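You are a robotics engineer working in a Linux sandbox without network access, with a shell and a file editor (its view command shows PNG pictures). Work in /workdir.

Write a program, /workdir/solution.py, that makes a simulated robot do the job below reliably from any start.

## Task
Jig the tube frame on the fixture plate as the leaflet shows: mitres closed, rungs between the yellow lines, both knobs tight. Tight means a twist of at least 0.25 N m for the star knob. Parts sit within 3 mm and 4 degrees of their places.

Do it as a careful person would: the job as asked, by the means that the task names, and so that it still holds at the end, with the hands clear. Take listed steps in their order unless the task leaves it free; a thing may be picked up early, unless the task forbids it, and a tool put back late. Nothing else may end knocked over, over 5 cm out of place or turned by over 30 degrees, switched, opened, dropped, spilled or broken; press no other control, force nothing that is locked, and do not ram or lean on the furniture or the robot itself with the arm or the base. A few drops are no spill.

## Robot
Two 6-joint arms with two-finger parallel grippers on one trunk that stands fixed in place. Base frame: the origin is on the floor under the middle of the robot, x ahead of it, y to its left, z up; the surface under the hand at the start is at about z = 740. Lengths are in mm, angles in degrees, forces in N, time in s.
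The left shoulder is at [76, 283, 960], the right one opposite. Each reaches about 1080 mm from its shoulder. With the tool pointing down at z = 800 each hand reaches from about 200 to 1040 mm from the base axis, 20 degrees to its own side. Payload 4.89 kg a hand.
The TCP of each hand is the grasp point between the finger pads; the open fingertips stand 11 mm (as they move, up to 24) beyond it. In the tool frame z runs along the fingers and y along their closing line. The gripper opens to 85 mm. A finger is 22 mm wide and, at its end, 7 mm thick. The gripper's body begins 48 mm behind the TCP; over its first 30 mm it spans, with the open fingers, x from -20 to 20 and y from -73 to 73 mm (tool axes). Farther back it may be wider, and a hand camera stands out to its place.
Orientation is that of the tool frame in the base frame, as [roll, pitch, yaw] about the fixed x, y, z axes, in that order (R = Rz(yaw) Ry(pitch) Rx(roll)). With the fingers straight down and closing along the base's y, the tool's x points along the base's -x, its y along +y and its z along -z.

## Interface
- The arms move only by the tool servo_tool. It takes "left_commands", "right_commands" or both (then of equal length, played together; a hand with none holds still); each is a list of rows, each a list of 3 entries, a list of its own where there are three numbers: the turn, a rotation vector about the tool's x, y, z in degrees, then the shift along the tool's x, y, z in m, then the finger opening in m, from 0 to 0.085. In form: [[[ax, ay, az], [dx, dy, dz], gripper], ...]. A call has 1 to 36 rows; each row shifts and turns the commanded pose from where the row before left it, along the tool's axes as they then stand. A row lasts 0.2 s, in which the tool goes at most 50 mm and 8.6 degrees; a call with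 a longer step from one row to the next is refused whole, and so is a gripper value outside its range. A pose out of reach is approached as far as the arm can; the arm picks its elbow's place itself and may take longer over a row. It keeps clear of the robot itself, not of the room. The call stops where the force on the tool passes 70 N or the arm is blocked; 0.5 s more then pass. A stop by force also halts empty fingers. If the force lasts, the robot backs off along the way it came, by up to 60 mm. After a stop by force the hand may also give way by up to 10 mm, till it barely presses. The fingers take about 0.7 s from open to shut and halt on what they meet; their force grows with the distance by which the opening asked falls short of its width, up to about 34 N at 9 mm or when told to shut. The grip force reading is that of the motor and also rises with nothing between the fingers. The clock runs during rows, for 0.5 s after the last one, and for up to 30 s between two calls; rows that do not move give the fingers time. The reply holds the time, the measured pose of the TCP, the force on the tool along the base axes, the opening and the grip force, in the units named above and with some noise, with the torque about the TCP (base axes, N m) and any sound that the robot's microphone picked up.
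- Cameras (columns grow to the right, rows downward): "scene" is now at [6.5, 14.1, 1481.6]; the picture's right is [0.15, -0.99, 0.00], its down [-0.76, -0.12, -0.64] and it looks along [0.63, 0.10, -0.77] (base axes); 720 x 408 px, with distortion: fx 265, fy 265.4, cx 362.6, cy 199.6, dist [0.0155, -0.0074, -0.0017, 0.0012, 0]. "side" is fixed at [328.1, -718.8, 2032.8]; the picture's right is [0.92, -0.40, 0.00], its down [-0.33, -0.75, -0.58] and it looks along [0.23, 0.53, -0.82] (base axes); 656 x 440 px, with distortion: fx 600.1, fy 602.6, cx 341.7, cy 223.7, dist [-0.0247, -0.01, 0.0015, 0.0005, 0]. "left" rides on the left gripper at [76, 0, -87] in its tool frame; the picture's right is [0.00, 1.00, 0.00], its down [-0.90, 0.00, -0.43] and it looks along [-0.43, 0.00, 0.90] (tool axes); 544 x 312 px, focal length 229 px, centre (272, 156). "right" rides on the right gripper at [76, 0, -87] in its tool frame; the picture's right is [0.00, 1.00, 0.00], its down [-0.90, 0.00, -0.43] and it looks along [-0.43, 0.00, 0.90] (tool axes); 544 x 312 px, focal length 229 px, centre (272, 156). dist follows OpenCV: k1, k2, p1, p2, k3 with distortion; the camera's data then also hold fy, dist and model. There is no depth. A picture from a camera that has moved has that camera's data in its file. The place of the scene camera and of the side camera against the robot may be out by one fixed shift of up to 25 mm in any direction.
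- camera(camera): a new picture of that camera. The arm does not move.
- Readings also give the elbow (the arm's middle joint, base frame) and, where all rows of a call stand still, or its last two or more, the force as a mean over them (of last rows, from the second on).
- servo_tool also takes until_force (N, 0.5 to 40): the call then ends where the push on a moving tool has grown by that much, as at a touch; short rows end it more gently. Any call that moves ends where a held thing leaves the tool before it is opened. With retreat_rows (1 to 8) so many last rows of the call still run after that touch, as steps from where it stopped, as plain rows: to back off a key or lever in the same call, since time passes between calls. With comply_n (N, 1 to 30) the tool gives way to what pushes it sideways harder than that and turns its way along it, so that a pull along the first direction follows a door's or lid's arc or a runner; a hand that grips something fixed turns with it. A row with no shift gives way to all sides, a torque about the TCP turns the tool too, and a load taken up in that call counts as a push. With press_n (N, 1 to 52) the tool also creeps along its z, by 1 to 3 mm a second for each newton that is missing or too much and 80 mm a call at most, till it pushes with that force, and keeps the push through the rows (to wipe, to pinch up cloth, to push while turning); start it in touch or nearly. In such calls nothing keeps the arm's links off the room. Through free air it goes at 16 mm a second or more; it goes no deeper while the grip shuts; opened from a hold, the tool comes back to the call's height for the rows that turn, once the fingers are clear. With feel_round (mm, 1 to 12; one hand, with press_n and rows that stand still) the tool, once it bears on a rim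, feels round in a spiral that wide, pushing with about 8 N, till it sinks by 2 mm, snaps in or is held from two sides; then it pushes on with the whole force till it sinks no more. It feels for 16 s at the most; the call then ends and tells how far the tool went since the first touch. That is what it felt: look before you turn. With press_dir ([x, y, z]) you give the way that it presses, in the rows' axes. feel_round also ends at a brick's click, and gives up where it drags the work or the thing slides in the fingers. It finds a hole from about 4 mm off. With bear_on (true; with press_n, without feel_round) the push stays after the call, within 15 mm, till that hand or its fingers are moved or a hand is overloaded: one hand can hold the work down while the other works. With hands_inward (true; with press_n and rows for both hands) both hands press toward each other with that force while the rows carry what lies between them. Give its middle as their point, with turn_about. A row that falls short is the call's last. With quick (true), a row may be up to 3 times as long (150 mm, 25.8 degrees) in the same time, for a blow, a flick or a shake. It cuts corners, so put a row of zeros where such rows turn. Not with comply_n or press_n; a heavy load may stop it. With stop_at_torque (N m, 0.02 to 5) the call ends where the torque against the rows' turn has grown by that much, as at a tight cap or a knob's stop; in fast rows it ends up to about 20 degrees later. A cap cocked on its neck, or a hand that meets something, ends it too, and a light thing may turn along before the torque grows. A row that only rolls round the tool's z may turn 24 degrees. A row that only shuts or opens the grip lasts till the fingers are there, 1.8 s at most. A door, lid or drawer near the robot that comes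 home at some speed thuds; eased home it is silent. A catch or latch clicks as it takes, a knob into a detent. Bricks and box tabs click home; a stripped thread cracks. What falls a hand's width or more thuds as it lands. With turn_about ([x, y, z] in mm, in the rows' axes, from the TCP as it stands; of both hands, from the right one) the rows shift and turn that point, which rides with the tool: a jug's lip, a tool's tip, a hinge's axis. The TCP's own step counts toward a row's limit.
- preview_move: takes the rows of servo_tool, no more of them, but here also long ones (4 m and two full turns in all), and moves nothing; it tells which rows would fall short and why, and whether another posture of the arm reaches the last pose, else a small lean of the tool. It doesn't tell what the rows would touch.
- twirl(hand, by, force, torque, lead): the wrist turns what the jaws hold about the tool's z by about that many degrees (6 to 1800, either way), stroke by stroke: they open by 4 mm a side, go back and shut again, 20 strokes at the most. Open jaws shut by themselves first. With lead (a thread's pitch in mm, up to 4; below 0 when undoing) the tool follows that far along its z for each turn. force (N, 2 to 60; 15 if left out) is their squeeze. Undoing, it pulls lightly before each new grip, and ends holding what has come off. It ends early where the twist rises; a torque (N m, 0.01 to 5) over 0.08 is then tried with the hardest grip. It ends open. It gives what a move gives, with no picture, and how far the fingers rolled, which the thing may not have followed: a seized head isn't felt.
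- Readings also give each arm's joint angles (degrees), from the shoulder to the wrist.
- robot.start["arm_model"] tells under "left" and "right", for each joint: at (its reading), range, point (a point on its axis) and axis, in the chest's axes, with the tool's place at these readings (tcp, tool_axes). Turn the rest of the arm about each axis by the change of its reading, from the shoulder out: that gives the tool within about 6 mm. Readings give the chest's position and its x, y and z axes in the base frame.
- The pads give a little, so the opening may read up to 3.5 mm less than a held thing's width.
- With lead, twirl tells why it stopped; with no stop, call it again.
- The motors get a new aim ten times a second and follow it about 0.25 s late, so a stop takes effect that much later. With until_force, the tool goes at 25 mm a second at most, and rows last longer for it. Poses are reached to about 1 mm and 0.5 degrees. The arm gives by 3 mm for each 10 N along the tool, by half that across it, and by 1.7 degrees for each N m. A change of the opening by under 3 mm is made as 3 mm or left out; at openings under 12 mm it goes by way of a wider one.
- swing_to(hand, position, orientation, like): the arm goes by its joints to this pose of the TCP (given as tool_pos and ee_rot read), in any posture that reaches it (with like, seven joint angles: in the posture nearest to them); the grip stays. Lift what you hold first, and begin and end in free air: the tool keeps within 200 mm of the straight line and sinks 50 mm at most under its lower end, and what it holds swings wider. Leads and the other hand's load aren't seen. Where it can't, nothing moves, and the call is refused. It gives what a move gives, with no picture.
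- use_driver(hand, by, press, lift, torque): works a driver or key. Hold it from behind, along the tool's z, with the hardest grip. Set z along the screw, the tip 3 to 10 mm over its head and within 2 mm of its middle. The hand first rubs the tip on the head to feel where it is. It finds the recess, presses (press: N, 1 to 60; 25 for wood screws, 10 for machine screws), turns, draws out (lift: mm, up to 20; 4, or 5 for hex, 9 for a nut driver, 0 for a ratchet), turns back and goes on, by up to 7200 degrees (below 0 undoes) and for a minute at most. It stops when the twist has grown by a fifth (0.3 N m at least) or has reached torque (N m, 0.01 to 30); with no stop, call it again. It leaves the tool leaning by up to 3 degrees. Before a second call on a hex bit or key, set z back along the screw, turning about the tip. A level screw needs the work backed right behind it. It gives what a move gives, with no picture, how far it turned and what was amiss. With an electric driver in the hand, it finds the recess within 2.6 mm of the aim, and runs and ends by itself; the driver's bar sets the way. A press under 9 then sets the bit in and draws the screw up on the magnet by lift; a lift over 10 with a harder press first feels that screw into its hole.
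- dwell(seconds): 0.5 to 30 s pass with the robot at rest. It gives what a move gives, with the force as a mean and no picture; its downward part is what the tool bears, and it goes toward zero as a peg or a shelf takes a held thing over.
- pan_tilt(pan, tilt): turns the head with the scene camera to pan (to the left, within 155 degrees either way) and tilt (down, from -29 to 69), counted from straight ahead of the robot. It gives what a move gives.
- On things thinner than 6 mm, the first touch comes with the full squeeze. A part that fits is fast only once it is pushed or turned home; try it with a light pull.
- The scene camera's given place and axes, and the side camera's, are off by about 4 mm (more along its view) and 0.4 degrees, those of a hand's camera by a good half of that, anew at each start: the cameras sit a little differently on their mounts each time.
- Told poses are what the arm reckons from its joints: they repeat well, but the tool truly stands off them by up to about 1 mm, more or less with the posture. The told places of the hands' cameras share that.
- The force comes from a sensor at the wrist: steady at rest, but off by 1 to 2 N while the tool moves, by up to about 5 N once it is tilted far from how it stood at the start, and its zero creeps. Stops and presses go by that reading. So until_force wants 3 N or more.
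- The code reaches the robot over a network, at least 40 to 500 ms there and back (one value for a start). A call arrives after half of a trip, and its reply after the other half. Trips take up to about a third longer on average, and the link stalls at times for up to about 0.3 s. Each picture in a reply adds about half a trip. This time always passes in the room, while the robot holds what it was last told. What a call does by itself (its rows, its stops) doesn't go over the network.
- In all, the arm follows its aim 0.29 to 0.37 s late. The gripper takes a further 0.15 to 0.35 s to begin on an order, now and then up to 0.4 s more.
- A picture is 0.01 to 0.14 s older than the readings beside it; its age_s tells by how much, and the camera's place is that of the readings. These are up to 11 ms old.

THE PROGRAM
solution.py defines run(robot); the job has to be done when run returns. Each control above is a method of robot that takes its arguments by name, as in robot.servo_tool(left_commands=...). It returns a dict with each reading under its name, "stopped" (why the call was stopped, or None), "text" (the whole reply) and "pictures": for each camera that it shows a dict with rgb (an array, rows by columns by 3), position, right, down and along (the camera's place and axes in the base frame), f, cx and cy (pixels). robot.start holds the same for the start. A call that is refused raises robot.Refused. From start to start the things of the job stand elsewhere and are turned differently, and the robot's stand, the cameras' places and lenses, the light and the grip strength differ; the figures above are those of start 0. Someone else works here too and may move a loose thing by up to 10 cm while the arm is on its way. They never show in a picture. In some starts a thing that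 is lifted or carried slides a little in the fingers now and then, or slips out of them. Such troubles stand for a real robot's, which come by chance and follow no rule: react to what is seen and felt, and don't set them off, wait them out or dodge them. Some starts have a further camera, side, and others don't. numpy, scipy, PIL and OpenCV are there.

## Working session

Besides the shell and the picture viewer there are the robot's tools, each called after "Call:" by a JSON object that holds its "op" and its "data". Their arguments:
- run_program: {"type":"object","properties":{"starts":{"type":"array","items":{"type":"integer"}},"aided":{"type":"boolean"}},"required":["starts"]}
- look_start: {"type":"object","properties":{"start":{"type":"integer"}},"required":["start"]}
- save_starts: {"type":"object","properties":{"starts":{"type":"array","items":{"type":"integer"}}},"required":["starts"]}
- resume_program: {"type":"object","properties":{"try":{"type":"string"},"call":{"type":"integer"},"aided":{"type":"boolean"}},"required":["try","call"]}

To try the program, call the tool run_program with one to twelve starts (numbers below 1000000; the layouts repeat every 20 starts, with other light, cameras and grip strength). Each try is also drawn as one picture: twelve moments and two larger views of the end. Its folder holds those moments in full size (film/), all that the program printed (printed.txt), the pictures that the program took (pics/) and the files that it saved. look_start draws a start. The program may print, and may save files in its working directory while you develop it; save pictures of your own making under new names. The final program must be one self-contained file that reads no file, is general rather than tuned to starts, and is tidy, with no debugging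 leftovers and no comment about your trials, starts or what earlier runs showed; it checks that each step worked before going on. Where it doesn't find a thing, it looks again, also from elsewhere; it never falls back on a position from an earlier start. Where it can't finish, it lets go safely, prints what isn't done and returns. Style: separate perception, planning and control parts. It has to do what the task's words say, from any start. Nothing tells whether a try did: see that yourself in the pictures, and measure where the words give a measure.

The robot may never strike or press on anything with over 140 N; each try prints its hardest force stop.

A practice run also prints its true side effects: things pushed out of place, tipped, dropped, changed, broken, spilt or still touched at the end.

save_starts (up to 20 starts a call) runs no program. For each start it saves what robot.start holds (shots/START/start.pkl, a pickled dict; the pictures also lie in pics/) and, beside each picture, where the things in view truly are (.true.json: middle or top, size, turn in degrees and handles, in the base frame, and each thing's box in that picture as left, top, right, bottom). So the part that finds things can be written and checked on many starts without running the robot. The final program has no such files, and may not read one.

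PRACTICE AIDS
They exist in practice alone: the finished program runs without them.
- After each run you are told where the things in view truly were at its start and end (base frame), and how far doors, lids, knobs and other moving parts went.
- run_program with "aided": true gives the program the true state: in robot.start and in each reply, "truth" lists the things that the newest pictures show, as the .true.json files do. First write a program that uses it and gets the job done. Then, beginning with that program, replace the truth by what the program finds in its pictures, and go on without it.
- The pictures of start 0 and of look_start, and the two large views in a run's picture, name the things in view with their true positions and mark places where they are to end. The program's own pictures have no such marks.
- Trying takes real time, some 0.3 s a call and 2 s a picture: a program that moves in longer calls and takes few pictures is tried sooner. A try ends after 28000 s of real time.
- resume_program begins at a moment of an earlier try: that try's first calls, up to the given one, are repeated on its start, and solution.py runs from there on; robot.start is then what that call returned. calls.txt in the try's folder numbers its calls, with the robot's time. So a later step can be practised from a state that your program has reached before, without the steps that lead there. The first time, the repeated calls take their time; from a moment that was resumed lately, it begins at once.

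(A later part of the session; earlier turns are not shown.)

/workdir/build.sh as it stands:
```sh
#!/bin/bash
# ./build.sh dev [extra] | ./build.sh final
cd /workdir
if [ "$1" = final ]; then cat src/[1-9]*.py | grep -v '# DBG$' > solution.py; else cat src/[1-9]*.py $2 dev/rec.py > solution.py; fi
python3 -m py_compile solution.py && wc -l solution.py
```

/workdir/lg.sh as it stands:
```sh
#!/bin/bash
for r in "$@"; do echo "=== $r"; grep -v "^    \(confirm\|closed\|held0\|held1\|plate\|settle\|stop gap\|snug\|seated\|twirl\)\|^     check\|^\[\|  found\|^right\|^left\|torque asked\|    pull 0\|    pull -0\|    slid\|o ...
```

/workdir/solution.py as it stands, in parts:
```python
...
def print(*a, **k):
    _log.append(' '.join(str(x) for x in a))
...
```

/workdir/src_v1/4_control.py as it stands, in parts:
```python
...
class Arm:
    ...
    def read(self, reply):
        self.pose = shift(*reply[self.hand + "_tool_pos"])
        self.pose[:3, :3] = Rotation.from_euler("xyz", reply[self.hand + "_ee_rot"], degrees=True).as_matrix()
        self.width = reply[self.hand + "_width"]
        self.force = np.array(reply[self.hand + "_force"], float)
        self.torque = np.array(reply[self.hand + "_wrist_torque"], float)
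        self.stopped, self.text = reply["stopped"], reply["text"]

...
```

Call:
{"op": "run_program", "data": {"starts": [18,1,2,3,5,6], "aided": true}}

```text
start 18: the program ran to its end; ended at 1822 s after 660 calls; force stops 0; side effects: none; picture: runs/034_start18/film.png
truly, at the start (base frame, mm): corner stop middle [480.0, -199.0, 756.0], turned 72.0 degrees; corner stop middle [552.0, -498.0, 756.0], turned -156.0 degrees; corner stop middle [715.0, -259.0, 756.0], turned 19.0 degrees; corner stop middle [677.0, -461.0, 756.0], turned 50.0 degrees; long mitred tube middle [688.0, 247.0, 752.0], turned 4.0 degrees; short mitred tube middle [640.0, 377.0, 752.0], turned 0.0 degrees; square-cut rung middle [812.0, 376.0, 752.0], turned 1.0 degrees; red clamp bar middle [853.0, 86.0, 746.0], turned -91.0 degrees; long mitred tube middle [691.0, 311.0, 752.0], turned 3.0 degrees; short mitred tube middle [635.0, 470.0, 752.0], turned 15.0 degrees; square-cut rung middle [826.0, 446.0, 752.0], turned -10.0 degrees; red clamp bar middle [855.0, -151.0, 746.0], turned 100.0 degrees; star knob middle [835.0, -281.0, 753.0], turned -84.0 degrees; star knob middle [840.0, -365.0, 753.0], turned -160.0 degrees; tube frame leaflet middle [1007.0, -66.0, 873.0], turned -92.0 degrees
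truly, at the end (base frame, mm): corner stop middle [600.0, -150.0, 766.0], turned 180.0 degrees; corner stop middle [750.0, -150.0, 766.0], turned -90.0 degrees; corner stop middle [750.0, 150.0, 766.0], turned 0.0 degrees; corner stop middle [600.0, 150.0, 766.0], turned 90.0 degrees; long mitred tube middle [599.0, 0.0, 774.0], turned -90.0 degrees; short mitred tube middle [675.0, 149.0, 774.0], turned 180.0 degrees; square-cut rung middle [674.0, -50.0, 774.0], turned 0.0 degrees; red clamp bar middle [675.0, 100.0, 793.0], turned 180.0 degrees; long mitred tube middle [751.0, -1.0, 774.0], turned 90.0 degrees; short mitred tube middle [675.0, -149.0, 774.0], turned 0.0 degrees; square-cut rung middle [675.0, 50.0, 774.0], turned 0.0 degrees; red clamp bar middle [674.0, -100.0, 793.0], turned 180.0 degrees; star knob middle [675.0, 100.0, 812.0], turned -48.0 degrees; star knob middle [675.0, -100.0, 812.0], turned -160.0 degrees

start 1: the program ran to its end; ended at 1974 s after 681 calls; force stops 0; side effects: none; picture: runs/034_start1/film.png
truly, at the start (base frame, mm): corner stop middle [744.0, -458.0, 756.0], turned 162.0 degrees; corner stop middle [522.0, -329.0, 756.0], turned 23.0 degrees; corner stop middle [735.0, -313.0, 756.0], turned 79.0 degrees; corner stop middle [889.0, -452.0, 756.0], turned 115.0 degrees; long mitred tube middle [797.0, 305.0, 752.0], turned -1.0 degrees; short mitred tube middle [730.0, 412.0, 752.0], turned 4.0 degrees; square-cut rung middle [971.0, 406.0, 752.0], turned -4.0 degrees; red clamp bar middle [956.0, 134.0, 746.0], turned -95.0 degrees; long mitred tube middle [866.0, 355.0, 752.0], turned -2.0 degrees; short mitred tube middle [742.0, 518.0, 752.0], turned 4.0 degrees; square-cut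 rung middle [906.0, 492.0, 752.0], turned -29.0 degrees; red clamp bar middle [933.0, -79.0, 746.0], turned -96.0 degrees; star knob middle [964.0, -216.0, 753.0], turned -124.0 degrees; star knob middle [852.0, -220.0, 753.0], turned -69.0 degrees
truly, at the end (base frame, mm): corner stop middle [700.0, -100.0, 766.0], turned -180.0 degrees; corner stop middle [850.0, 200.0, 766.0], turned 0.0 degrees; corner stop middle [700.0, 201.0, 766.0], turned 90.0 degrees; corner stop middle [850.0, -100.0, 766.0], turned -90.0 degrees; long mitred tube middle [851.0, 50.0, 774.0], turned 90.0 degrees; short mitred tube middle [775.0, 199.0, 774.0], turned 0.0 degrees; square-cut rung middle [775.0, 101.0, 774.0], turned -180.0 degrees; red clamp bar middle [775.0, -49.0, 793.0], turned 0.0 degrees; long mitred tube middle [699.0, 50.0, 774.0], turned -90.0 degrees; short mitred tube middle [775.0, -101.0, 774.0], turned 0.0 degrees; square-cut rung middle [775.0, 0.0, 774.0], turned 180.0 degrees; red clamp bar middle [775.0, 150.0, 793.0], turned 180.0 degrees; star knob middle [775.0, 150.0, 812.0], turned -163.0 degrees; star knob middle [775.0, -50.0, 812.0], turned -102.0 degrees

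start 2: the program ran to its end; ended at 1468 s after 548 calls; force stops 0; side effects: none; picture: runs/034_start2/film.png
truly, at the start (base frame, mm): corner stop middle [435.0, -32.0, 756.0], turned 1.0 degrees; corner stop middle [441.0, -253.0, 756.0], turned -116.0 degrees; corner stop middle [558.0, -153.0, 756.0], turned 162.0 degrees; corner stop middle [620.0, -275.0, 756.0], turned 168.0 degrees; long mitred tube middle [694.0, 347.0, 752.0], turned -1.0 degrees; short mitred tube middle [654.0, 455.0, 752.0], turned -1.0 degrees; square-cut rung middle [835.0, 462.0, 752.0], turned -1.0 degrees; red clamp bar middle [842.0, 211.0, 746.0], turned -88.0 degrees; long mitred tube middle [657.0, 402.0, 752.0], turned 2.0 degrees; short mitred tube middle [601.0, 555.0, 752.0], turned 30.0 degrees; square-cut rung middle [860.0, 544.0, 752.0], turned -14.0 degrees; red clamp bar middle [842.0, -16.0, 746.0], turned -85.0 degrees; star knob middle [710.0, -139.0, 753.0], turned -59.0 degrees; star knob middle [900.0, -323.0, 753.0], turned 141.0 degrees
truly, at the end (base frame, mm): corner stop middle [750.0, -50.0, 766.0], turned -90.0 degrees; corner stop middle [750.0, 250.0, 766.0], turned 0.0 degrees; corner stop middle [600.0, 250.0, 766.0], turned 90.0 degrees; corner stop middle [600.0, -50.0, 766.0], turned -180.0 degrees; long mitred tube middle [751.0, 100.0, 774.0], turned 90.0 degrees; short mitred tube middle [675.0, 250.0, 774.0], turned 180.0 degrees; square-cut rung middle [675.0, 50.0, 774.0], turned 0.0 degrees; red clamp bar middle [676.0, 0.0, 793.0], turned -2.0 degrees; long mitred tube middle [600.0, 100.0, 774.0], turned -90.0 degrees; short mitred tube middle [676.0, -50.0, 774.0], turned -180.0 degrees; square-cut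 rung middle [676.0, 150.0, 774.0], turned -180.0 degrees; red clamp bar middle [675.0, 199.0, 793.0], turned 180.0 degrees; star knob middle [675.0, 0.0, 812.0], turned 76.0 degrees; star knob middle [675.0, 200.0, 812.0], turned 135.0 degrees

start 3: the program ran to its end; ended at 1942 s after 688 calls; force stops 0; side effects: none; picture: runs/034_start3/film.png
truly, at the start (base frame, mm): corner stop middle [641.0, -261.0, 756.0], turned -136.0 degrees; corner stop middle [543.0, -431.0, 756.0], turned -8.0 degrees; corner stop middle [780.0, -223.0, 756.0], turned -47.0 degrees; corner stop middle [750.0, -416.0, 756.0], turned 159.0 degrees; long mitred tube middle [733.0, 286.0, 752.0], turned 4.0 degrees; short mitred tube middle [692.0, 412.0, 752.0], turned 2.0 degrees; square-cut rung middle [926.0, 411.0, 752.0], turned -1.0 degrees; red clamp bar middle [935.0, 159.0, 746.0], turned 92.0 degrees; long mitred tube middle [760.0, 351.0, 752.0], turned 3.0 degrees; short mitred tube middle [649.0, 503.0, 752.0], turned 1.0 degrees; square-cut rung middle [886.0, 531.0, 752.0], turned 25.0 degrees; red clamp bar middle [940.0, -66.0, 746.0], turned -76.0 degrees; star knob middle [872.0, -202.0, 753.0], turned -84.0 degrees; star knob middle [972.0, -338.0, 753.0], turned -26.0 degrees
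truly, at the end (base frame, mm): corner stop middle [850.0, -100.0, 766.0], turned -90.0 degrees; corner stop middle [850.0, 200.0, 766.0], turned 0.0 degrees; corner stop middle [700.0, 200.0, 766.0], turned 90.0 degrees; corner stop middle [700.0, -100.0, 766.0], turned 180.0 degrees; long mitred tube middle [699.0, 50.0, 774.0], turned -90.0 degrees; short mitred tube middle [775.0, -99.0, 774.0], turned 0.0 degrees; square-cut rung middle [775.0, 100.0, 774.0], turned 0.0 degrees; red clamp bar middle [775.0, -49.0, 793.0], turned -180.0 degrees; long mitred tube middle [851.0, 50.0, 774.0], turned 90.0 degrees; short mitred tube middle [775.0, 199.0, 774.0], turned 180.0 degrees; square-cut rung middle [774.0, 0.0, 774.0], turned 0.0 degrees; red clamp bar middle [774.0, 149.0, 793.0], turned -180.0 degrees; star knob middle [775.0, -50.0, 812.0], turned -93.0 degrees; star knob middle [775.0, 150.0, 812.0], turned -41.0 degrees

start 5: the program ran to its end; ended at 1974 s after 665 calls; force stops 0; side effects: none; picture: runs/034_start5/film.png
truly, at the start (base frame, mm): corner stop middle [500.0, -126.0, 756.0], turned 43.0 degrees; corner stop middle [648.0, -183.0, 756.0], turned -27.0 degrees; corner stop middle [991.0, -293.0, 756.0], turned 99.0 degrees; corner stop middle [544.0, -384.0, 756.0], turned 54.0 degrees; long mitred tube middle [797.0, 334.0, 752.0], turned 3.0 degrees; short mitred tube middle [616.0, 476.0, 752.0], turned 2.0 degrees; square-cut rung middle [797.0, 461.0, 752.0], turned -2.0 degrees; red clamp bar middle [858.0, 184.0, 746.0], turned -86.0 degrees; long mitred tube middle [632.0, 402.0, 752.0], turned 2.0 degrees; short mitred tube middle [596.0, 552.0, 752.0], turned -9.0 degrees; square-cut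 rung middle [770.0, 580.0, 752.0], turned -16.0 degrees; red clamp bar middle [861.0, -55.0, 746.0], turned -104.0 degrees; star knob middle [748.0, -179.0, 753.0], turned -113.0 degrees; star knob middle [821.0, -259.0, 753.0], turned -57.0 degrees
truly, at the end (base frame, mm): corner stop middle [750.0, -50.0, 766.0], turned -90.0 degrees; corner stop middle [600.0, 250.0, 766.0], turned 90.0 degrees; corner stop middle [750.0, 250.0, 766.0], turned 0.0 degrees; corner stop middle [600.0, -50.0, 766.0], turned -180.0 degrees; long mitred tube middle [599.0, 100.0, 774.0], turned -90.0 degrees; short mitred tube middle [675.0, -49.0, 774.0], turned 0.0 degrees; square-cut rung middle [675.0, 51.0, 774.0], turned 0.0 degrees; red clamp bar middle [675.0, -1.0, 793.0], turned -1.0 degrees; long mitred tube middle [751.0, 100.0, 774.0], turned 90.0 degrees; short mitred tube middle [675.0, 249.0, 774.0], turned -180.0 degrees; square-cut rung middle [675.0, 150.0, 774.0], turned 0.0 degrees; red clamp bar middle [675.0, 200.0, 793.0], turned 0.0 degrees; star knob middle [675.0, 0.0, 812.0], turned 147.0 degrees; star knob middle [675.0, 200.0, 812.0], turned -39.0 degrees

start 6: the program ran to its end; ended at 1996 s after 687 calls; force stops 0; side effects: none; picture: runs/034_start6/film.png
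truly, at the start (base frame, mm): corner stop middle [596.0, -296.0, 756.0], turned -78.0 degrees; corner stop middle [526.0, -449.0, 756.0], turned -6.0 degrees; corner stop middle [711.0, -325.0, 756.0], turned 74.0 degrees; corner stop middle [753.0, -482.0, 756.0], turned 62.0 degrees; long mitred tube middle [711.0, 186.0, 752.0], turned 4.0 degrees; short mitred tube middle [690.0, 314.0, 752.0], turned 0.0 degrees; square-cut rung middle [953.0, 269.0, 752.0], turned -29.0 degrees; red clamp bar middle [913.0, 64.0, 746.0], turned -89.0 degrees; long mitred tube middle [701.0, 269.0, 752.0], turned 1.0 degrees; short mitred tube middle [612.0, 375.0, 752.0], turned -173.0 degrees; square-cut rung middle [815.0, 451.0, 752.0], turned -179.0 degrees; red clamp bar middle [888.0, -188.0, 746.0], turned -94.0 degrees; star knob middle [904.0, -382.0, 753.0], turned 36.0 degrees; star knob middle [833.0, -334.0, 753.0], turned -132.0 degrees
truly, at the end (base frame, mm): corner stop middle [800.0, -200.0, 766.0], turned -90.0 degrees; corner stop middle [800.0, 100.0, 766.0], turned 0.0 degrees; corner stop middle [650.0, 100.0, 766.0], turned 90.0 degrees; corner stop middle [650.0, -200.0, 766.0], turned -180.0 degrees; long mitred tube middle [649.0, -50.0, 774.0], turned -90.0 degrees; short mitred tube middle [725.0, 99.0, 774.0], turned 180.0 degrees; square-cut rung middle [725.0, 1.0, 774.0], turned 0.0 degrees; red clamp bar middle [724.0, 49.0, 793.0], turned 0.0 degrees; long mitred tube middle [801.0, -50.0, 774.0], turned 90.0 degrees; short mitred tube middle [725.0, -199.0, 774.0], turned 0.0 degrees; square-cut rung middle [726.0, -100.0, 774.0], turned -180.0 degrees; red clamp bar middle [724.0, -150.0, 793.0], turned 0.0 degrees; star knob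 middle [725.0, 50.0, 812.0], turned 13.0 degrees; star knob middle [725.0, -150.0, 812.0], turned -158.0 degrees
```

```bash
cd /workdir; ./lg.sh 034_start18 034_start1 034_start2 034_start3 034_start5 034_start6 | cut -c1-170 | grep -v "true\|fallen"
```

```text
=== 034_start18
  DROP corner stop [ 585. -259.  799.]
  DROP corner stop [ 521. -182.  804.]
    feel []
  DROP long tube [738. 143. 842.]
    short [-7.63 -1.52 -3.77  0.2   0.3  -0.5 ]
  DROP rung [713. -31. 822.]
  DROP rung [709. -50. 831.]
  DROP clamp bar [ 746. -119.  825.]
  DROP clamp bar [536. -35. 820.]
   [436] left hand out of reach, approached as far as the arm can: row 2 (row 2: the arm would meet the other arm; short by 20.0 mm and 0.0 degrees)
   [437] left hand out of reach, approached as far as the arm can: row 1 (row 1: the arm would meet the other arm; short by 17.0 mm and 0.0 degrees)
    short [ 14.13 159.34 -20.18  55.81  36.56 -51.18]
   [438] left hand out of reach, approached as far as the arm can: row 1 (row 1: the arm would meet the other arm; short by 15.0 mm and 8.0 degrees)
    short [ 14.13 159.34 -20.18  55.81  36.56 -51.18]
   [439] left hand out of reach, approached as far as the arm can: row 1 (row 1: the arm would meet the other arm; short by 15.0 mm and 8.0 degrees)
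   [440] left hand out of reach, approached as far as the arm can: row 1 (row 1: the arm would meet the other arm; short by 30.0 mm and 0.0 degrees)
    short [ 54.74  94.17 -61.18  45.4   19.52 -59.22]
   [441] left hand out of reach, approached as far as the arm can: row 1 (row 1: the arm would meet the other arm; short by 12.0 mm and 7.0 degrees)
    short [ 54.91  93.3  -60.5   45.4   19.52 -59.22]
   [442] left hand out of reach, approached as far as the arm can: row 1 (row 1: the arm would meet the other arm; short by 12.0 mm and 8.0 degrees)
   [443] left hand out of reach, approached as far as the arm can: row 1 (row 1: the arm would meet the other arm; short by 29.0 mm and 0.0 degrees)
    short [ 55.73 123.73 -11.91  57.48 -12.14  11.43]
    short [-5.    0.15 -2.81  0.1  -0.1   0.6 ]
  DROP star knob [ 764. -110.  832.]
   [536] servo_tool stopped: stopped in row 5 (left hand): the held thing left the tool; the commanded pose is now the measured one
Looking again, as the star knob has left the fingers.
  DROP star knob [ 563. -152.  825.]
    short [-5.61  3.27  3.86 -0.24 -0.1  -0.4 ]
The frame is jigged and both knobs are tight.
rss 372 cpu 157
=== 034_start1
  DROP corner stop [ 723. -290.  813.]
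  DROP corner stop [565. -19. 803.]
  DROP long tube [848. 122. 835.]
  DROP long tube [728.  -7. 815.]
  DROP short tube [796. -52. 844.]
Looking again, as the short tube isn't held as planned.
Looking again, as there is no free way.
  DROP short tube [ 743. -134.  827.]
  DROP clamp bar [728.   6. 842.]
  DROP clamp bar [752. -18. 842.]
  DROP rung [798.   3. 847.]
  DROP star knob [668.  73. 819.]
The frame is jigged and both knobs are tight.
rss 367 cpu 144
=== 034_start2
  DROP corner stop [604. -91. 806.]
  DROP corner stop [602. -62. 817.]
Looking again, as the grip missed.
    again gap -0.6 [ 0.3  -0.05 -0.61  0.04  0.03 -0.06] [-1.6  2.4  6.9] [0.07 0.13 0.07]
    again gap -0.2 [ 0.23  0.5  -0.14 -0.2   0.04 -0.15] [-1.4  0.3  4.4] [ 0.03 -0.16  0.04]
  DROP short tube [645. 304. 826.]
  DROP rung [807. 405. 781.]
  DROP clamp bar [710.  44. 824.]
  DROP clamp bar [620.  31. 842.]
  DROP star knob [688. -52. 831.]
  DROP star knob [672.  -2. 848.]
The frame is jigged and both knobs are tight.
rss 372 cpu 121
=== 034_start3
Looking again, as the grip missed.
  DROP corner stop [701. 189. 798.]
  DROP long tube [843. 124. 836.]
  DROP long tube [643. -89. 822.]
    short [ 1.05  5.95  1.37  0.38  0.01 -0.63]
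  DROP short tube [746. 316. 824.]
  DROP clamp bar [801. -16. 831.]
    short [-0.76 -2.47  6.5  -0.2  -0.4  -0.3 ]
  DROP clamp bar [618. -26. 829.]
    short [-2.73 -1.16 -4.68 -0.1  -0.5   0.44]
  DROP star knob [ 808. -100.  827.]
  DROP star knob [787. -68. 840.]
    short [-4.67 -1.52 -3.45  0.2  -0.6  -0.3 ]
The frame is jigged and both knobs are tight.
rss 371 cpu 158
=== 034_start5
  DROP corner stop [ 584. -187.  792.]
  DROP corner stop [670. -45. 819.]
    again gap -0.3 [-0.39  0.49 -0.37 -0.13 -0.04 -0.18] [2.1 2.2 2. ] [-0.07 -0.17 -0.06]
  DROP long tube [736. 188. 834.]
  DROP long tube [747. 158. 839.]
    short [ 2.98  0.56  4.02  0.3  -0.4  -0.3 ]
    short [-1.12 -2.94  8.12 -0.4  -0.1  -0.2 ]
  DROP rung [748. 235. 839.]
Looking again, as the short tube isn't where it was.
  DROP rung [535.  16. 824.]
    short [-1.06  2.2  -4.98 -0.45 -0.26  0.07]
  DROP clamp bar [780.  57. 839.]
    short [-2.75 -2.78  5.39  0.   -0.3  -0.4 ]
  DROP clamp bar [612. 114. 825.]
  DROP star knob [711. -90. 820.]
  DROP star knob [571. -46. 823.]
   [563] heard: thud
    short [ 5.06  4.   -0.32 -0.    0.3  -0.6 ]
The frame is jigged and both knobs are tight.
rss 368 cpu 175
=== 034_start6
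  DROP corner stop [ 689. -251.  823.]
  DROP corner stop [ 695. -129.  850.]
  DROP long tube [770. 119. 847.]
  DROP long tube [792. -65. 840.]
    short [-3.05  2.25  8.    0.3  -0.3   0.2 ]
  DROP short tube [571. -51. 821.]
  DROP short tube [498. -71. 776.]
    short [ 2.78 -3.75 -2.98  0.2   0.1  -0.55]
    short [-0.52 -0.45 -4.99 -0.2  -0.2   0.39]
  DROP rung [880. 156. 800.]
  DROP rung [738.  -0. 832.]
    again gap -0.0 [ 0.25 -0.02 -0.06 -0.03 -0.09 -0.28] [ 2.7 -0.2  4.6] [-0.08 -0.16  0.  ]
  DROP clamp bar [777.  52. 836.]
    short [-4.12  1.9  -2.77 -0.1   0.4  -0.1 ]
  DROP star knob [ 804. -283.  797.]
  DROP star knob [520. -16. 784.]
    short [ 2.87 -4.15 -2.6   0.13 -0.1   0.49]
The frame is jigged and both knobs are tight.
rss 376 cpu 162
```

```bash
cd /workdir && grep -n -B28 -A32 "\[436\]" runs/034_start18/log.txt | cut -c1-190; sed -n 425,447p runs/034_start18/calls.txt | cut -c1-200
```

```text
289-     check corner stop [601. 150. 767.] [ 0.13  0.04 -0.01  0.   -0.   -0.26] s0.75 w1.00 n320
290-     check long tube [599.   1. 774.] [ 0.    0.28  0.01 -0.01  0.    0.07] s1.00 w0.00 n737
291-     check short tube [ 674. -150.  775.] [-0.    0.13  0.01  0.    0.    0.26] s1.00 w0.00 n278
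292-     check short tube [676. 148. 775.] [-0.01 -0.6   0.    0.    0.   -0.82] s1.00 w0.00 n131
293-     check rung [675.  49. 775.] [ 0.    0.07 -0.02 -0.    0.    0.11] s1.00 w0.00 n318
294-     check corner stop [ 750. -152.  767.] [ 0.07  0.21 -0.01  0.   -0.    0.31] s0.81 w1.00 n137
295-     check corner stop [ 599. -150.  767.] [ 0.03 -0.1  -0.01  0.   -0.   -0.01] s0.79 w1.00 n426
296-     check long tube [751.  -2. 775.] [ 0.    0.23  0.    0.01 -0.   -0.03] s0.86 w0.00 n530
297-     check rung [675. -51. 775.] [ 0.    0.19 -0.01  0.   -0.   -0.01] s1.00 w0.00 n346
298-  found clamp bar []
299-  fallen clamp bar [499.5 -59.1 752.2] tilt 89.1 s1.00 w1.00 n484
300-       true red clamp bar [499.0, -59.0, 753.0] 99.0 90
301-     check corner stop [601. 150. 767.] [-0.14 -0.09 -0.01 -0.   -0.    0.22] s0.91 w1.00 n223
302-     check corner stop [752. 148. 767.] [ 0.12 -0.03 -0.01  0.   -0.    0.04] s1.00 w1.00 n260
303-     check long tube [599.   1. 774.] [-0.   -0.43 -0.03 -0.    0.   -0.05] s0.96 w0.00 n648
304-     check short tube [ 674. -150.  775.] [ 0.   -0.12  0.    0.    0.   -0.06] s1.00 w0.00 n348
305-     check short tube [676. 147. 775.] [-0.01  0.58  0.    0.   -0.    0.82] s1.00 w0.00 n327
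306-     check rung [675.  49. 775.] [ 0.   -0.06 -0.02 -0.   -0.   -0.11] s1.00 w0.00 n390
307-     check clamp bar [854.  84. 746.] [ 0.01  0.07 -0.    0.    0.   -0.01] s1.00 w1.00 n514
308-     check corner stop [ 749. -152.  767.] [-0.08 -0.19 -0.   -0.   -0.   -0.22] s0.99 w1.00 n279
309-     check corner stop [ 599. -150.  767.] [-0.12  0.07 -0.01  0.    0.    0.05] s0.88 w1.00 n212
310-     check long tube [751.  -2. 775.] [ 0.01 -0.34  0.02  0.01  0.    0.01] s1.00 w0.00 n710
311-     check rung [675. -51. 775.] [ 0.   -0.16 -0.02  0.   -0.   -0.03] s1.00 w0.00 n390
312-     check clamp bar [499. -59. 752.] [ 0.2   0.02 -1.15  0.   -0.06 -0.  ] s0.95 w1.00 n279
313-[425] right clamp bar: left stage cost 10.9 [498. -59. 752.]
314-    confirm [-1.28 -0.03  0.  ] s1.00 w1.00 n130
315-    closed w11.9 [0.1 0.1 0.7] [-0.03  0.   -0.01] [-0.11  0.68  0.25  0.31 -0.09 -0.17]
316-    held0 [-0.4   0.46 -0.15 -0.02 -0.2   0.23] s0.98 w1.00 n90
317:   [436] left hand out of reach, approached as far as the arm can: row 2 (row 2: the arm would meet the other arm; short by 20.0 mm and 0.0 degrees)
318-   [437] left hand out of reach, approached as far as the arm can: row 1 (row 1: the arm would meet the other arm; short by 17.0 mm and 0.0 degrees)
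319-    short [ 14.13 159.34 -20.18  55.81  36.56 -51.18]
320-   [438] left hand out of reach, approached as far as the arm can: row 1 (row 1: the arm would meet the other arm; short by 15.0 mm and 8.0 degrees)
321-    short [ 14.13 159.34 -20.18  55.81  36.56 -51.18]
322-   [439] left hand out of reach, approached as far as the arm can: row 1 (row 1: the arm would meet the other arm; short by 15.0 mm and 8.0 degrees)
323-On the way to a viewpoint: the arm has fallen short.
324-   [440] left hand out of reach, approached as far as the arm can: row 1 (row 1: the arm would meet the other arm; short by 30.0 mm and 0.0 degrees)
325-    short [ 54.74  94.17 -61.18  45.4   19.52 -59.22]
326-   [441] left hand out of reach, approached as far as the arm can: row 1 (row 1: the arm would meet the other arm; short by 12.0 mm and 7.0 degrees)
327-    short [ 54.91  93.3  -60.5   45.4   19.52 -59.22]
328-   [442] left hand out of reach, approached as far as the arm can: row 1 (row 1: the arm would meet the other arm; short by 12.0 mm and 8.0 degrees)
329-On the way to a viewpoint: the arm has fallen short.
330-   [443] left hand out of reach, approached as far as the arm can: row 1 (row 1: the arm would meet the other arm; short by 29.0 mm and 0.0 degrees)
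331-    short [ 55.73 123.73 -11.91  57.48 -12.14  11.43]
332-     check long tube [599.   1. 774.] [-0.    0.62  0.01 -0.    0.    0.09] s1.00 w0.00 n245
333-     check short tube [ 674. -150.  775.] [-0.    0.15 -0.    0.    0.    0.1 ] s1.00 w0.00 n93
334-     check rung [675.  49. 775.] [ 0.    0.   -0.   -0.    0.    0.26] s1.00 w0.00 n45
335-     check corner stop [ 599. -150.  767.] [ 0.16  0.12 -0.    0.   -0.   -0.34] s0.79 w1.00 n224
336-     check long tube [751.  -2. 775.] [-0.   -0.1   0.    0.   -0.   -0.51] s0.88 w0.00 n86
337-     check rung [675. -51. 775.] [ 0.   -0.06 -0.   -0.    0.    0.07] s1.00 w0.00 n89
338-  found clamp bar [(array([460., -89.]), 1.0)]
339-       true red clamp bar [460.0, -89.0, 746.0] 119.0 180
340-    short [-5.    0.15 -2.81  0.1  -0.1   0.6 ]
341-[449] right clamp bar: right direct cost 0.1 [460. -89. 746.]
342-    confirm [-1.15 -0.34  0.34] s1.00 w1.00 n174
343-    closed w25.9 [-0.4  0.2  0.9] [-0.3   0.   -0.06] [-0.54  0.16 -0.29 -0.1   0.1  -0.21]
344-    held0 [ 0.64  0.6   0.6  -0.03 -0.01  0.03] s1.00 w1.00 n148
345-    held1 [ 0.66 -0.28  0.46 -0.01 -0.02  0.04] s0.99 w1.00 n149 w25.9 [ 0.   0.8 -1.3] [-0.1   0.03  0.02]
346-    plate [ 0.17  0.73 -0.42  0.03 -0.04  0.19] s0.99 w1.00 n264
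347-    settle by [-2.54 -0.11 -1.71] [ 0.02 -0.02 -0.03]
348-    settle by [-0.74 -0.01  0.09] [ 0.02 -0.02 -0.03]
349-    settle [ 0.26 -0.11  0.09] [ 0.02 -0.02 -0.03]
425 942.4 s camera
426 950.3 s servo_tool
427 950.5 s camera
428 952.0 s servo_tool
429 954.0 s servo_tool
430 955.6 s servo_tool
431 955.8 s camera
432 958.9 s servo_tool
433 961.0 s servo_tool
434 962.0 s servo_tool
435 963.4 s servo_tool
436 964.6 s servo_tool
437 966.3 s servo_tool
438 967.3 s servo_tool
439 968.3 s servo_tool
440 969.3 s servo_tool
441 970.4 s servo_tool
442 971.4 s servo_tool
443 972.4 s servo_tool
444 978.8 s servo_tool
445 979.0 s camera
446 984.3 s servo_tool
447 984.4 s camera
```

```bash
cd /workdir && grep -n -B12 -A22 "no free way" runs/034_start1/log.txt | cut -c1-190; grep -n -B6 -A14 "grip missed" runs/034_start3/log.txt runs/034_start2/log.txt | cut -c1-190
```

```text
170-     check long tube [699.  48. 774.] [ 0.11  0.16 -0.01  0.   -0.    0.23] s1.00 w1.00 n196
171-     check clamp bar [932. -80. 746.] [ 0.06  0.02 -0.02 -0.    0.    0.23] s0.99 w1.00 n442
172-     check star knob [ 843. -240.  753.] [ 0.19  0.1  -0.01 -0.    0.   -4.35] s0.91 w1.00 n194
173-     check star knob [ 963. -217.  753.] [ 0.34  0.02 -0.01  0.   -0.    0.58] s0.79 w1.00 n176
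174-     check corner stop [ 699. -101.  766.] [ 0.22  0.04 -0.01  0.   -0.    0.06] s0.83 w1.00 n370
175-     check long tube [850.  49. 774.] [-0.03 -0.15 -0.02  0.    0.    0.16] s0.99 w0.98 n575
176-  found short tube [(array([ 861., -204.]), 1.0)]
177-       true short mitred tube [861.0, -204.0, 752.0] -13.0 0
178-[274] right short tube: left direct cost 2.6 [743. 518. 752.]
179-    confirm [ 0.    0.09 -0.13] s0.81 w1.00 n146
180-    closed w24.8 [-0.2 -0.6  0.4] [-0.01  0.12  0.02] [ 0.26 -0.44 -0.01  0.1   0.1   0.1 ]
181-    held0 [ 0.41  0.1   0.1   0.01 -0.52  0.19] s0.89 w1.00 n115
182:Looking again, as there is no free way.
183-  TROUBLE 280 ('short tube', array([743., 518., 752.]))
184-     check corner stop [699. 201. 766.] [ 0.18  0.31 -0.    0.   -0.   -0.41] s0.74 w1.00 n234
185-     check long tube [699.  48. 774.] [-0.81  0.32  0.01 -0.01  0.   -0.31] s0.75 w1.00 n715
186-     check corner stop [ 699. -100.  766.] [ 0.01 -0.06 -0.01  0.   -0.    0.  ] s0.78 w1.00 n356
187-     check long tube [850.  49. 774.] [-0.9  -0.59  0.    0.   -0.   -0.24] s0.99 w1.00 n348
188-  found short tube [(array([561.,   1.]), 1.0)]
189-       true long mitred tube [699.0, 49.0, 774.0] -90.0 0
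190-       true short mitred tube [562.0, 1.0, 752.0] -119.0 0
191-[294] right short tube: right direct cost 2.0 [561.   1. 752.]
192-    confirm [-0.52 -1.02  0.35] s0.99 w1.00 n146
193-    closed w25.2 [-0.9  0.  -0.4] [ 0.04 -0.13  0.02] [-0.57 -0.11 -0.35 -0.    0.   -0.05]
194-    held0 [ 0.94 -0.19  0.95 -0.04 -0.65 -0.03] s0.93 w1.00 n121
195-    held1 [ 0.37  0.39  0.59  0.03 -0.02  0.33] s0.76 w1.00 n120 w25.2 [-0.5  0.3 -1. ] [-0.03 -0.07  0.01]
196-    plate [-0.26 -0.45  0.1   0.06  0.02  0.11] s0.99 w1.00 n435
197-    settle by [-0.99 -0.43 -4.32] [-0.47  0.29  0.15]
198-    settle [ 0.01 -0.33 -0.52] [0.03 0.3  0.15]
199-    stop gap -0.2 [-0.32 -0.98 -0.18  0.03  0.1  -0.15] [-0.6 -0.6  1.1] [ 0.09 -0.11  0.02]
200-    snug [-0.21 -0.98  0.41  0.03 -0.   -0.15] [-0.6 -0.5 -0.6] [ 0.07 -0.09  0.03]
201-    seated [ 0.   -1.02  0.24] s0.92 w0.00 n113
202-[311] left short tube: right stage cost 4.1 [ 861. -204.  752.]
203-    confirm [ 0.03  0.73 -0.08] s0.88 w1.00 n141
204-    closed w25.2 [-0.4  0.6  0.7] [-0.06 -0.08  0.01] [-0.08 -0.23  0.04 -0.2   0.1  -0.16]
runs/034_start3/log.txt-27-    settle [ 0.35 -0.33 -0.43] [0.02 0.07 0.03]
runs/034_start3/log.txt-28-    stop gap -0.4 [ 0.35  0.06 -0.41  0.03 -0.08 -0.03] [ 0.4 -0.9  0.7] [0.12 0.04 0.  ]
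runs/034_start3/log.txt-29-    seated [0.35 0.1  0.04] s1.00 w1.00 n174
runs/034_start3/log.txt-30-[74] near left corner stop: right direct cost 0.7 [ 779. -223.  755.]
runs/034_start3/log.txt-31-    confirm [-0.21 -0.04  0.05] s1.00 w1.00 n174
runs/034_start3/log.txt-32-    closed w0.0 [-0.2 -0.4  0.3] [ 0.04 -0.04  0.01] [ 0.95 -0.49 -0.21  0.1   0.1   0.01]
runs/034_start3/log.txt:33:Looking again, as the grip missed.
runs/034_start3/log.txt-34-  TROUBLE 81 ('corner stop', array([ 780., -223.,  755.]))
runs/034_start3/log.txt-35-     check corner stop [700. -99. 766.] [-0.09  0.11 -0.02  0.   -0.   -0.05] s0.87 w1.00 n399
runs/034_start3/log.txt-36-     check corner stop [850. -99. 766.] [-0.16 -0.08 -0.01 -0.   -0.   -0.05] s0.80 w1.00 n559
runs/034_start3/log.txt-37-     check clamp bar [940. -66. 746.] [-0.07 -0.5  -0.02  0.    0.    0.16] s0.99 w1.00 n372
runs/034_start3/log.txt-38-     check star knob [ 972. -338.  753.] [ 0.13 -0.01 -0.   -0.   -0.   -0.19] s0.96 w1.00 n169
runs/034_start3/log.txt-39-     check star knob [ 872. -202.  753.] [ 0.03 -0.15 -0.01 -0.    0.   -0.63] s0.98 w1.00 n206
runs/034_start3/log.txt-40-  found corner stop [(array([ 724., -238.]), 1.0)]
runs/034_start3/log.txt-41-       true corner stop [850.0, -100.0, 766.0] -90.0 0
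runs/034_start3/log.txt-42-       true corner stop [724.0, -239.0, 756.0] -56.0 0
runs/034_start3/log.txt-43-       true corner stop [700.0, -100.0, 766.0] 180.0 0
runs/034_start3/log.txt-44-[90] near left corner stop: right direct cost 1.6 [ 724. -238.  755.]
runs/034_start3/log.txt-45-    confirm [-0.17  0.17 -0.18] s1.00 w1.00 n174
runs/034_start3/log.txt-46-    closed w24.0 [-0.3 -0.2  0.8] [ 0.03 -0.04  0.  ] [ 0.03  0.27 -0.29  0.   -0.    0.22]
runs/034_start3/log.txt-47-    held0 [-0.34  0.16  0.58  0.33  0.33 -0.09] s0.92 w1.00 n149
--
runs/034_start2/log.txt-56-    confirm [-0.  -0.4 -0. ] s0.88 w1.00 n119
runs/034_start2/log.txt-57-    closed w24.0 [0.8 2.  0.9] [-0.08  0.23 -0.19] [ 0.19 -0.24 -0.34  0.15  0.25  0.04]
runs/034_start2/log.txt-58-    held0 [-1.42 -0.11  2.11 -0.27 -0.72  0.08] s0.88 w1.00 n80
runs/034_start2/log.txt-59-[108] near right corner stop: right direct cost 0.1 [ 558. -154.  756.]
runs/034_start2/log.txt-60-    confirm [-1.09  0.28 -0.15] s1.00 w1.00 n174
runs/034_start2/log.txt-61-    closed w0.0 [-0.1  0.1  0.5] [-0.01 -0.02  0.  ] [ 0.03  0.02  0.64 -0.    0.1  -0.04]
runs/034_start2/log.txt:62:Looking again, as the grip missed.
runs/034_start2/log.txt-63-  TROUBLE 115 ('corner stop', array([ 557., -153.,  756.]))
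runs/034_start2/log.txt-64-     check corner stop [ 441. -254.  756.] [ 0.43 -0.08  0.01 -0.   -0.    0.31] s0.84 w1.00 n373
runs/034_start2/log.txt-65-     check corner stop [435. -32. 756.] [ 0.27 -0.41 -0.    0.   -0.    0.05] s0.85 w1.00 n316
runs/034_start2/log.txt-66-     check star knob [ 710. -139.  753.] [ 0.19  0.31  0.01 -0.   -0.    0.11] s1.00 w1.00 n214
runs/034_start2/log.txt-67-     check corner stop [460.  90. 756.] [-1.15 -1.97 -0.   -0.    0.    0.93] s0.77 w1.00 n188
runs/034_start2/log.txt-68-  found corner stop [(array([ 488., -144.]), 0.98)]
runs/034_start2/log.txt-69-       true corner stop [435.0, -32.0, 756.0] 1.0 0
runs/034_start2/log.txt-70-       true corner stop [441.0, -253.0, 756.0] -116.0 0
runs/034_start2/log.txt-71-       true corner stop [488.0, -144.0, 756.0] 150.0 0
runs/034_start2/log.txt-72-[125] near right corner stop: left direct cost 0.2 [459.  92. 755.]
runs/034_start2/log.txt-73-    confirm [-0.16  0.77 -0.61] s1.00 w1.00 n174
runs/034_start2/log.txt-74-    closed w24.0 [0.3 0.  0.8] [0.06 0.03 0.  ] [-0.24 -0.01 -0.25  0.1  -0.2  -0.19]
runs/034_start2/log.txt-75-    held0 [ 0.14 -0.43  0.05 -0.27  0.27  0.16] s0.98 w1.00 n149
runs/034_start2/log.txt-76-    held1 [ 0.28 -0.18  0.05 -0.28  0.17  0.09] s0.92 w1.00 n148 w24.0 [ 0.  -0.5 -2.1] [0.12 0.03 0.01]
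```

```bash
cd /workdir && cp -r src src_v3 && ./build.sh final && awk 'length>120{print FILENAME":"FNR": "length": "$0}' src/*.py | grep -v '# DBG$' | cut -c1-220; python3 -m pyflakes solution.py 2>&1 | head -3; python3 - <<'EOF'
import ast,re
s=open('/workdir/solution.py').read(); t=ast.parse(s)
names=set()
for n in ast.walk(t):
    if isinstance(n,(ast.FunctionDef,ast.ClassDef)): names.add(n.name)
    if isinstance(n,ast.Name) and isinstance(n.ctx,ast.Store): names.add(n.id)
    if isinstance(n,ast.Attribute) and isinstance(n.ctx,ast.Store): names.add(n.attr)
    if isinstance(n,ast.arg): names.add(n.arg)
    if isinstance(n,ast.alias): names.add(n.asname or n.name)
for n in sorted(names):
    if len(re.findall(r'\b'+n+r'\b',s))<2: print('unused',n)
EOF
```

```text
1854 solution.py
src/3_perception.py:114: 121:         hollow = cv2.morphologyEx(brightness, cv2.MORPH_BLACKHAT, cv2.getStructuringElement(cv2.MORPH_ELLIPSE, (15, 15)))
src/4_planning.py:45: 122: UPRIGHT, TIPPING, ON_SIDE, ON_BACK = [np.eye(4)], [turn(X, 33), turn(X, -33)], [turn(X, 90), turn(X, -90)], [turn(X, 180)]
src/4_planning.py:160: 124:             grasps += [Grasp(tool, tool, width, width + spare, price + extra, False) for spare, extra in ((18, 0), (10, 2))]
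src/4_planning.py:172: 121:     return [target @ shift(x, y, z) @ underside @ turn(Y, tilt) @ inverse(underside) for x, y, z, tilt in WAYS_IN[shape]]
src/4_planning.py:288: 126:                 options = sorted((Leg(part, hand, grasp, spot, None, cost + lean(pose @ grasp.tool) + lean(spot @ grasp.held))
src/4_planning.py:291: 129:                     extra = self.put_cost(part, leg.hand, raised(spot, 3 * (rests is TIPPING)) @ leg.grasp.held, leg.grasp.width)
src/4_planning.py:302: 126:         return next((leg for count in range(1, most_legs) for leg in halfway if self.righting(part, leg.target, count)), None)
src/4_planning.py:366: 123:             drawn = [shift(*(detour * unit((kinematics.base - pose[:3, 3]) * (1, 1, 0)))) @ pose for pose in (start, goal)]
python3.13: No module named pyflakes
unused __add__
unused run
```

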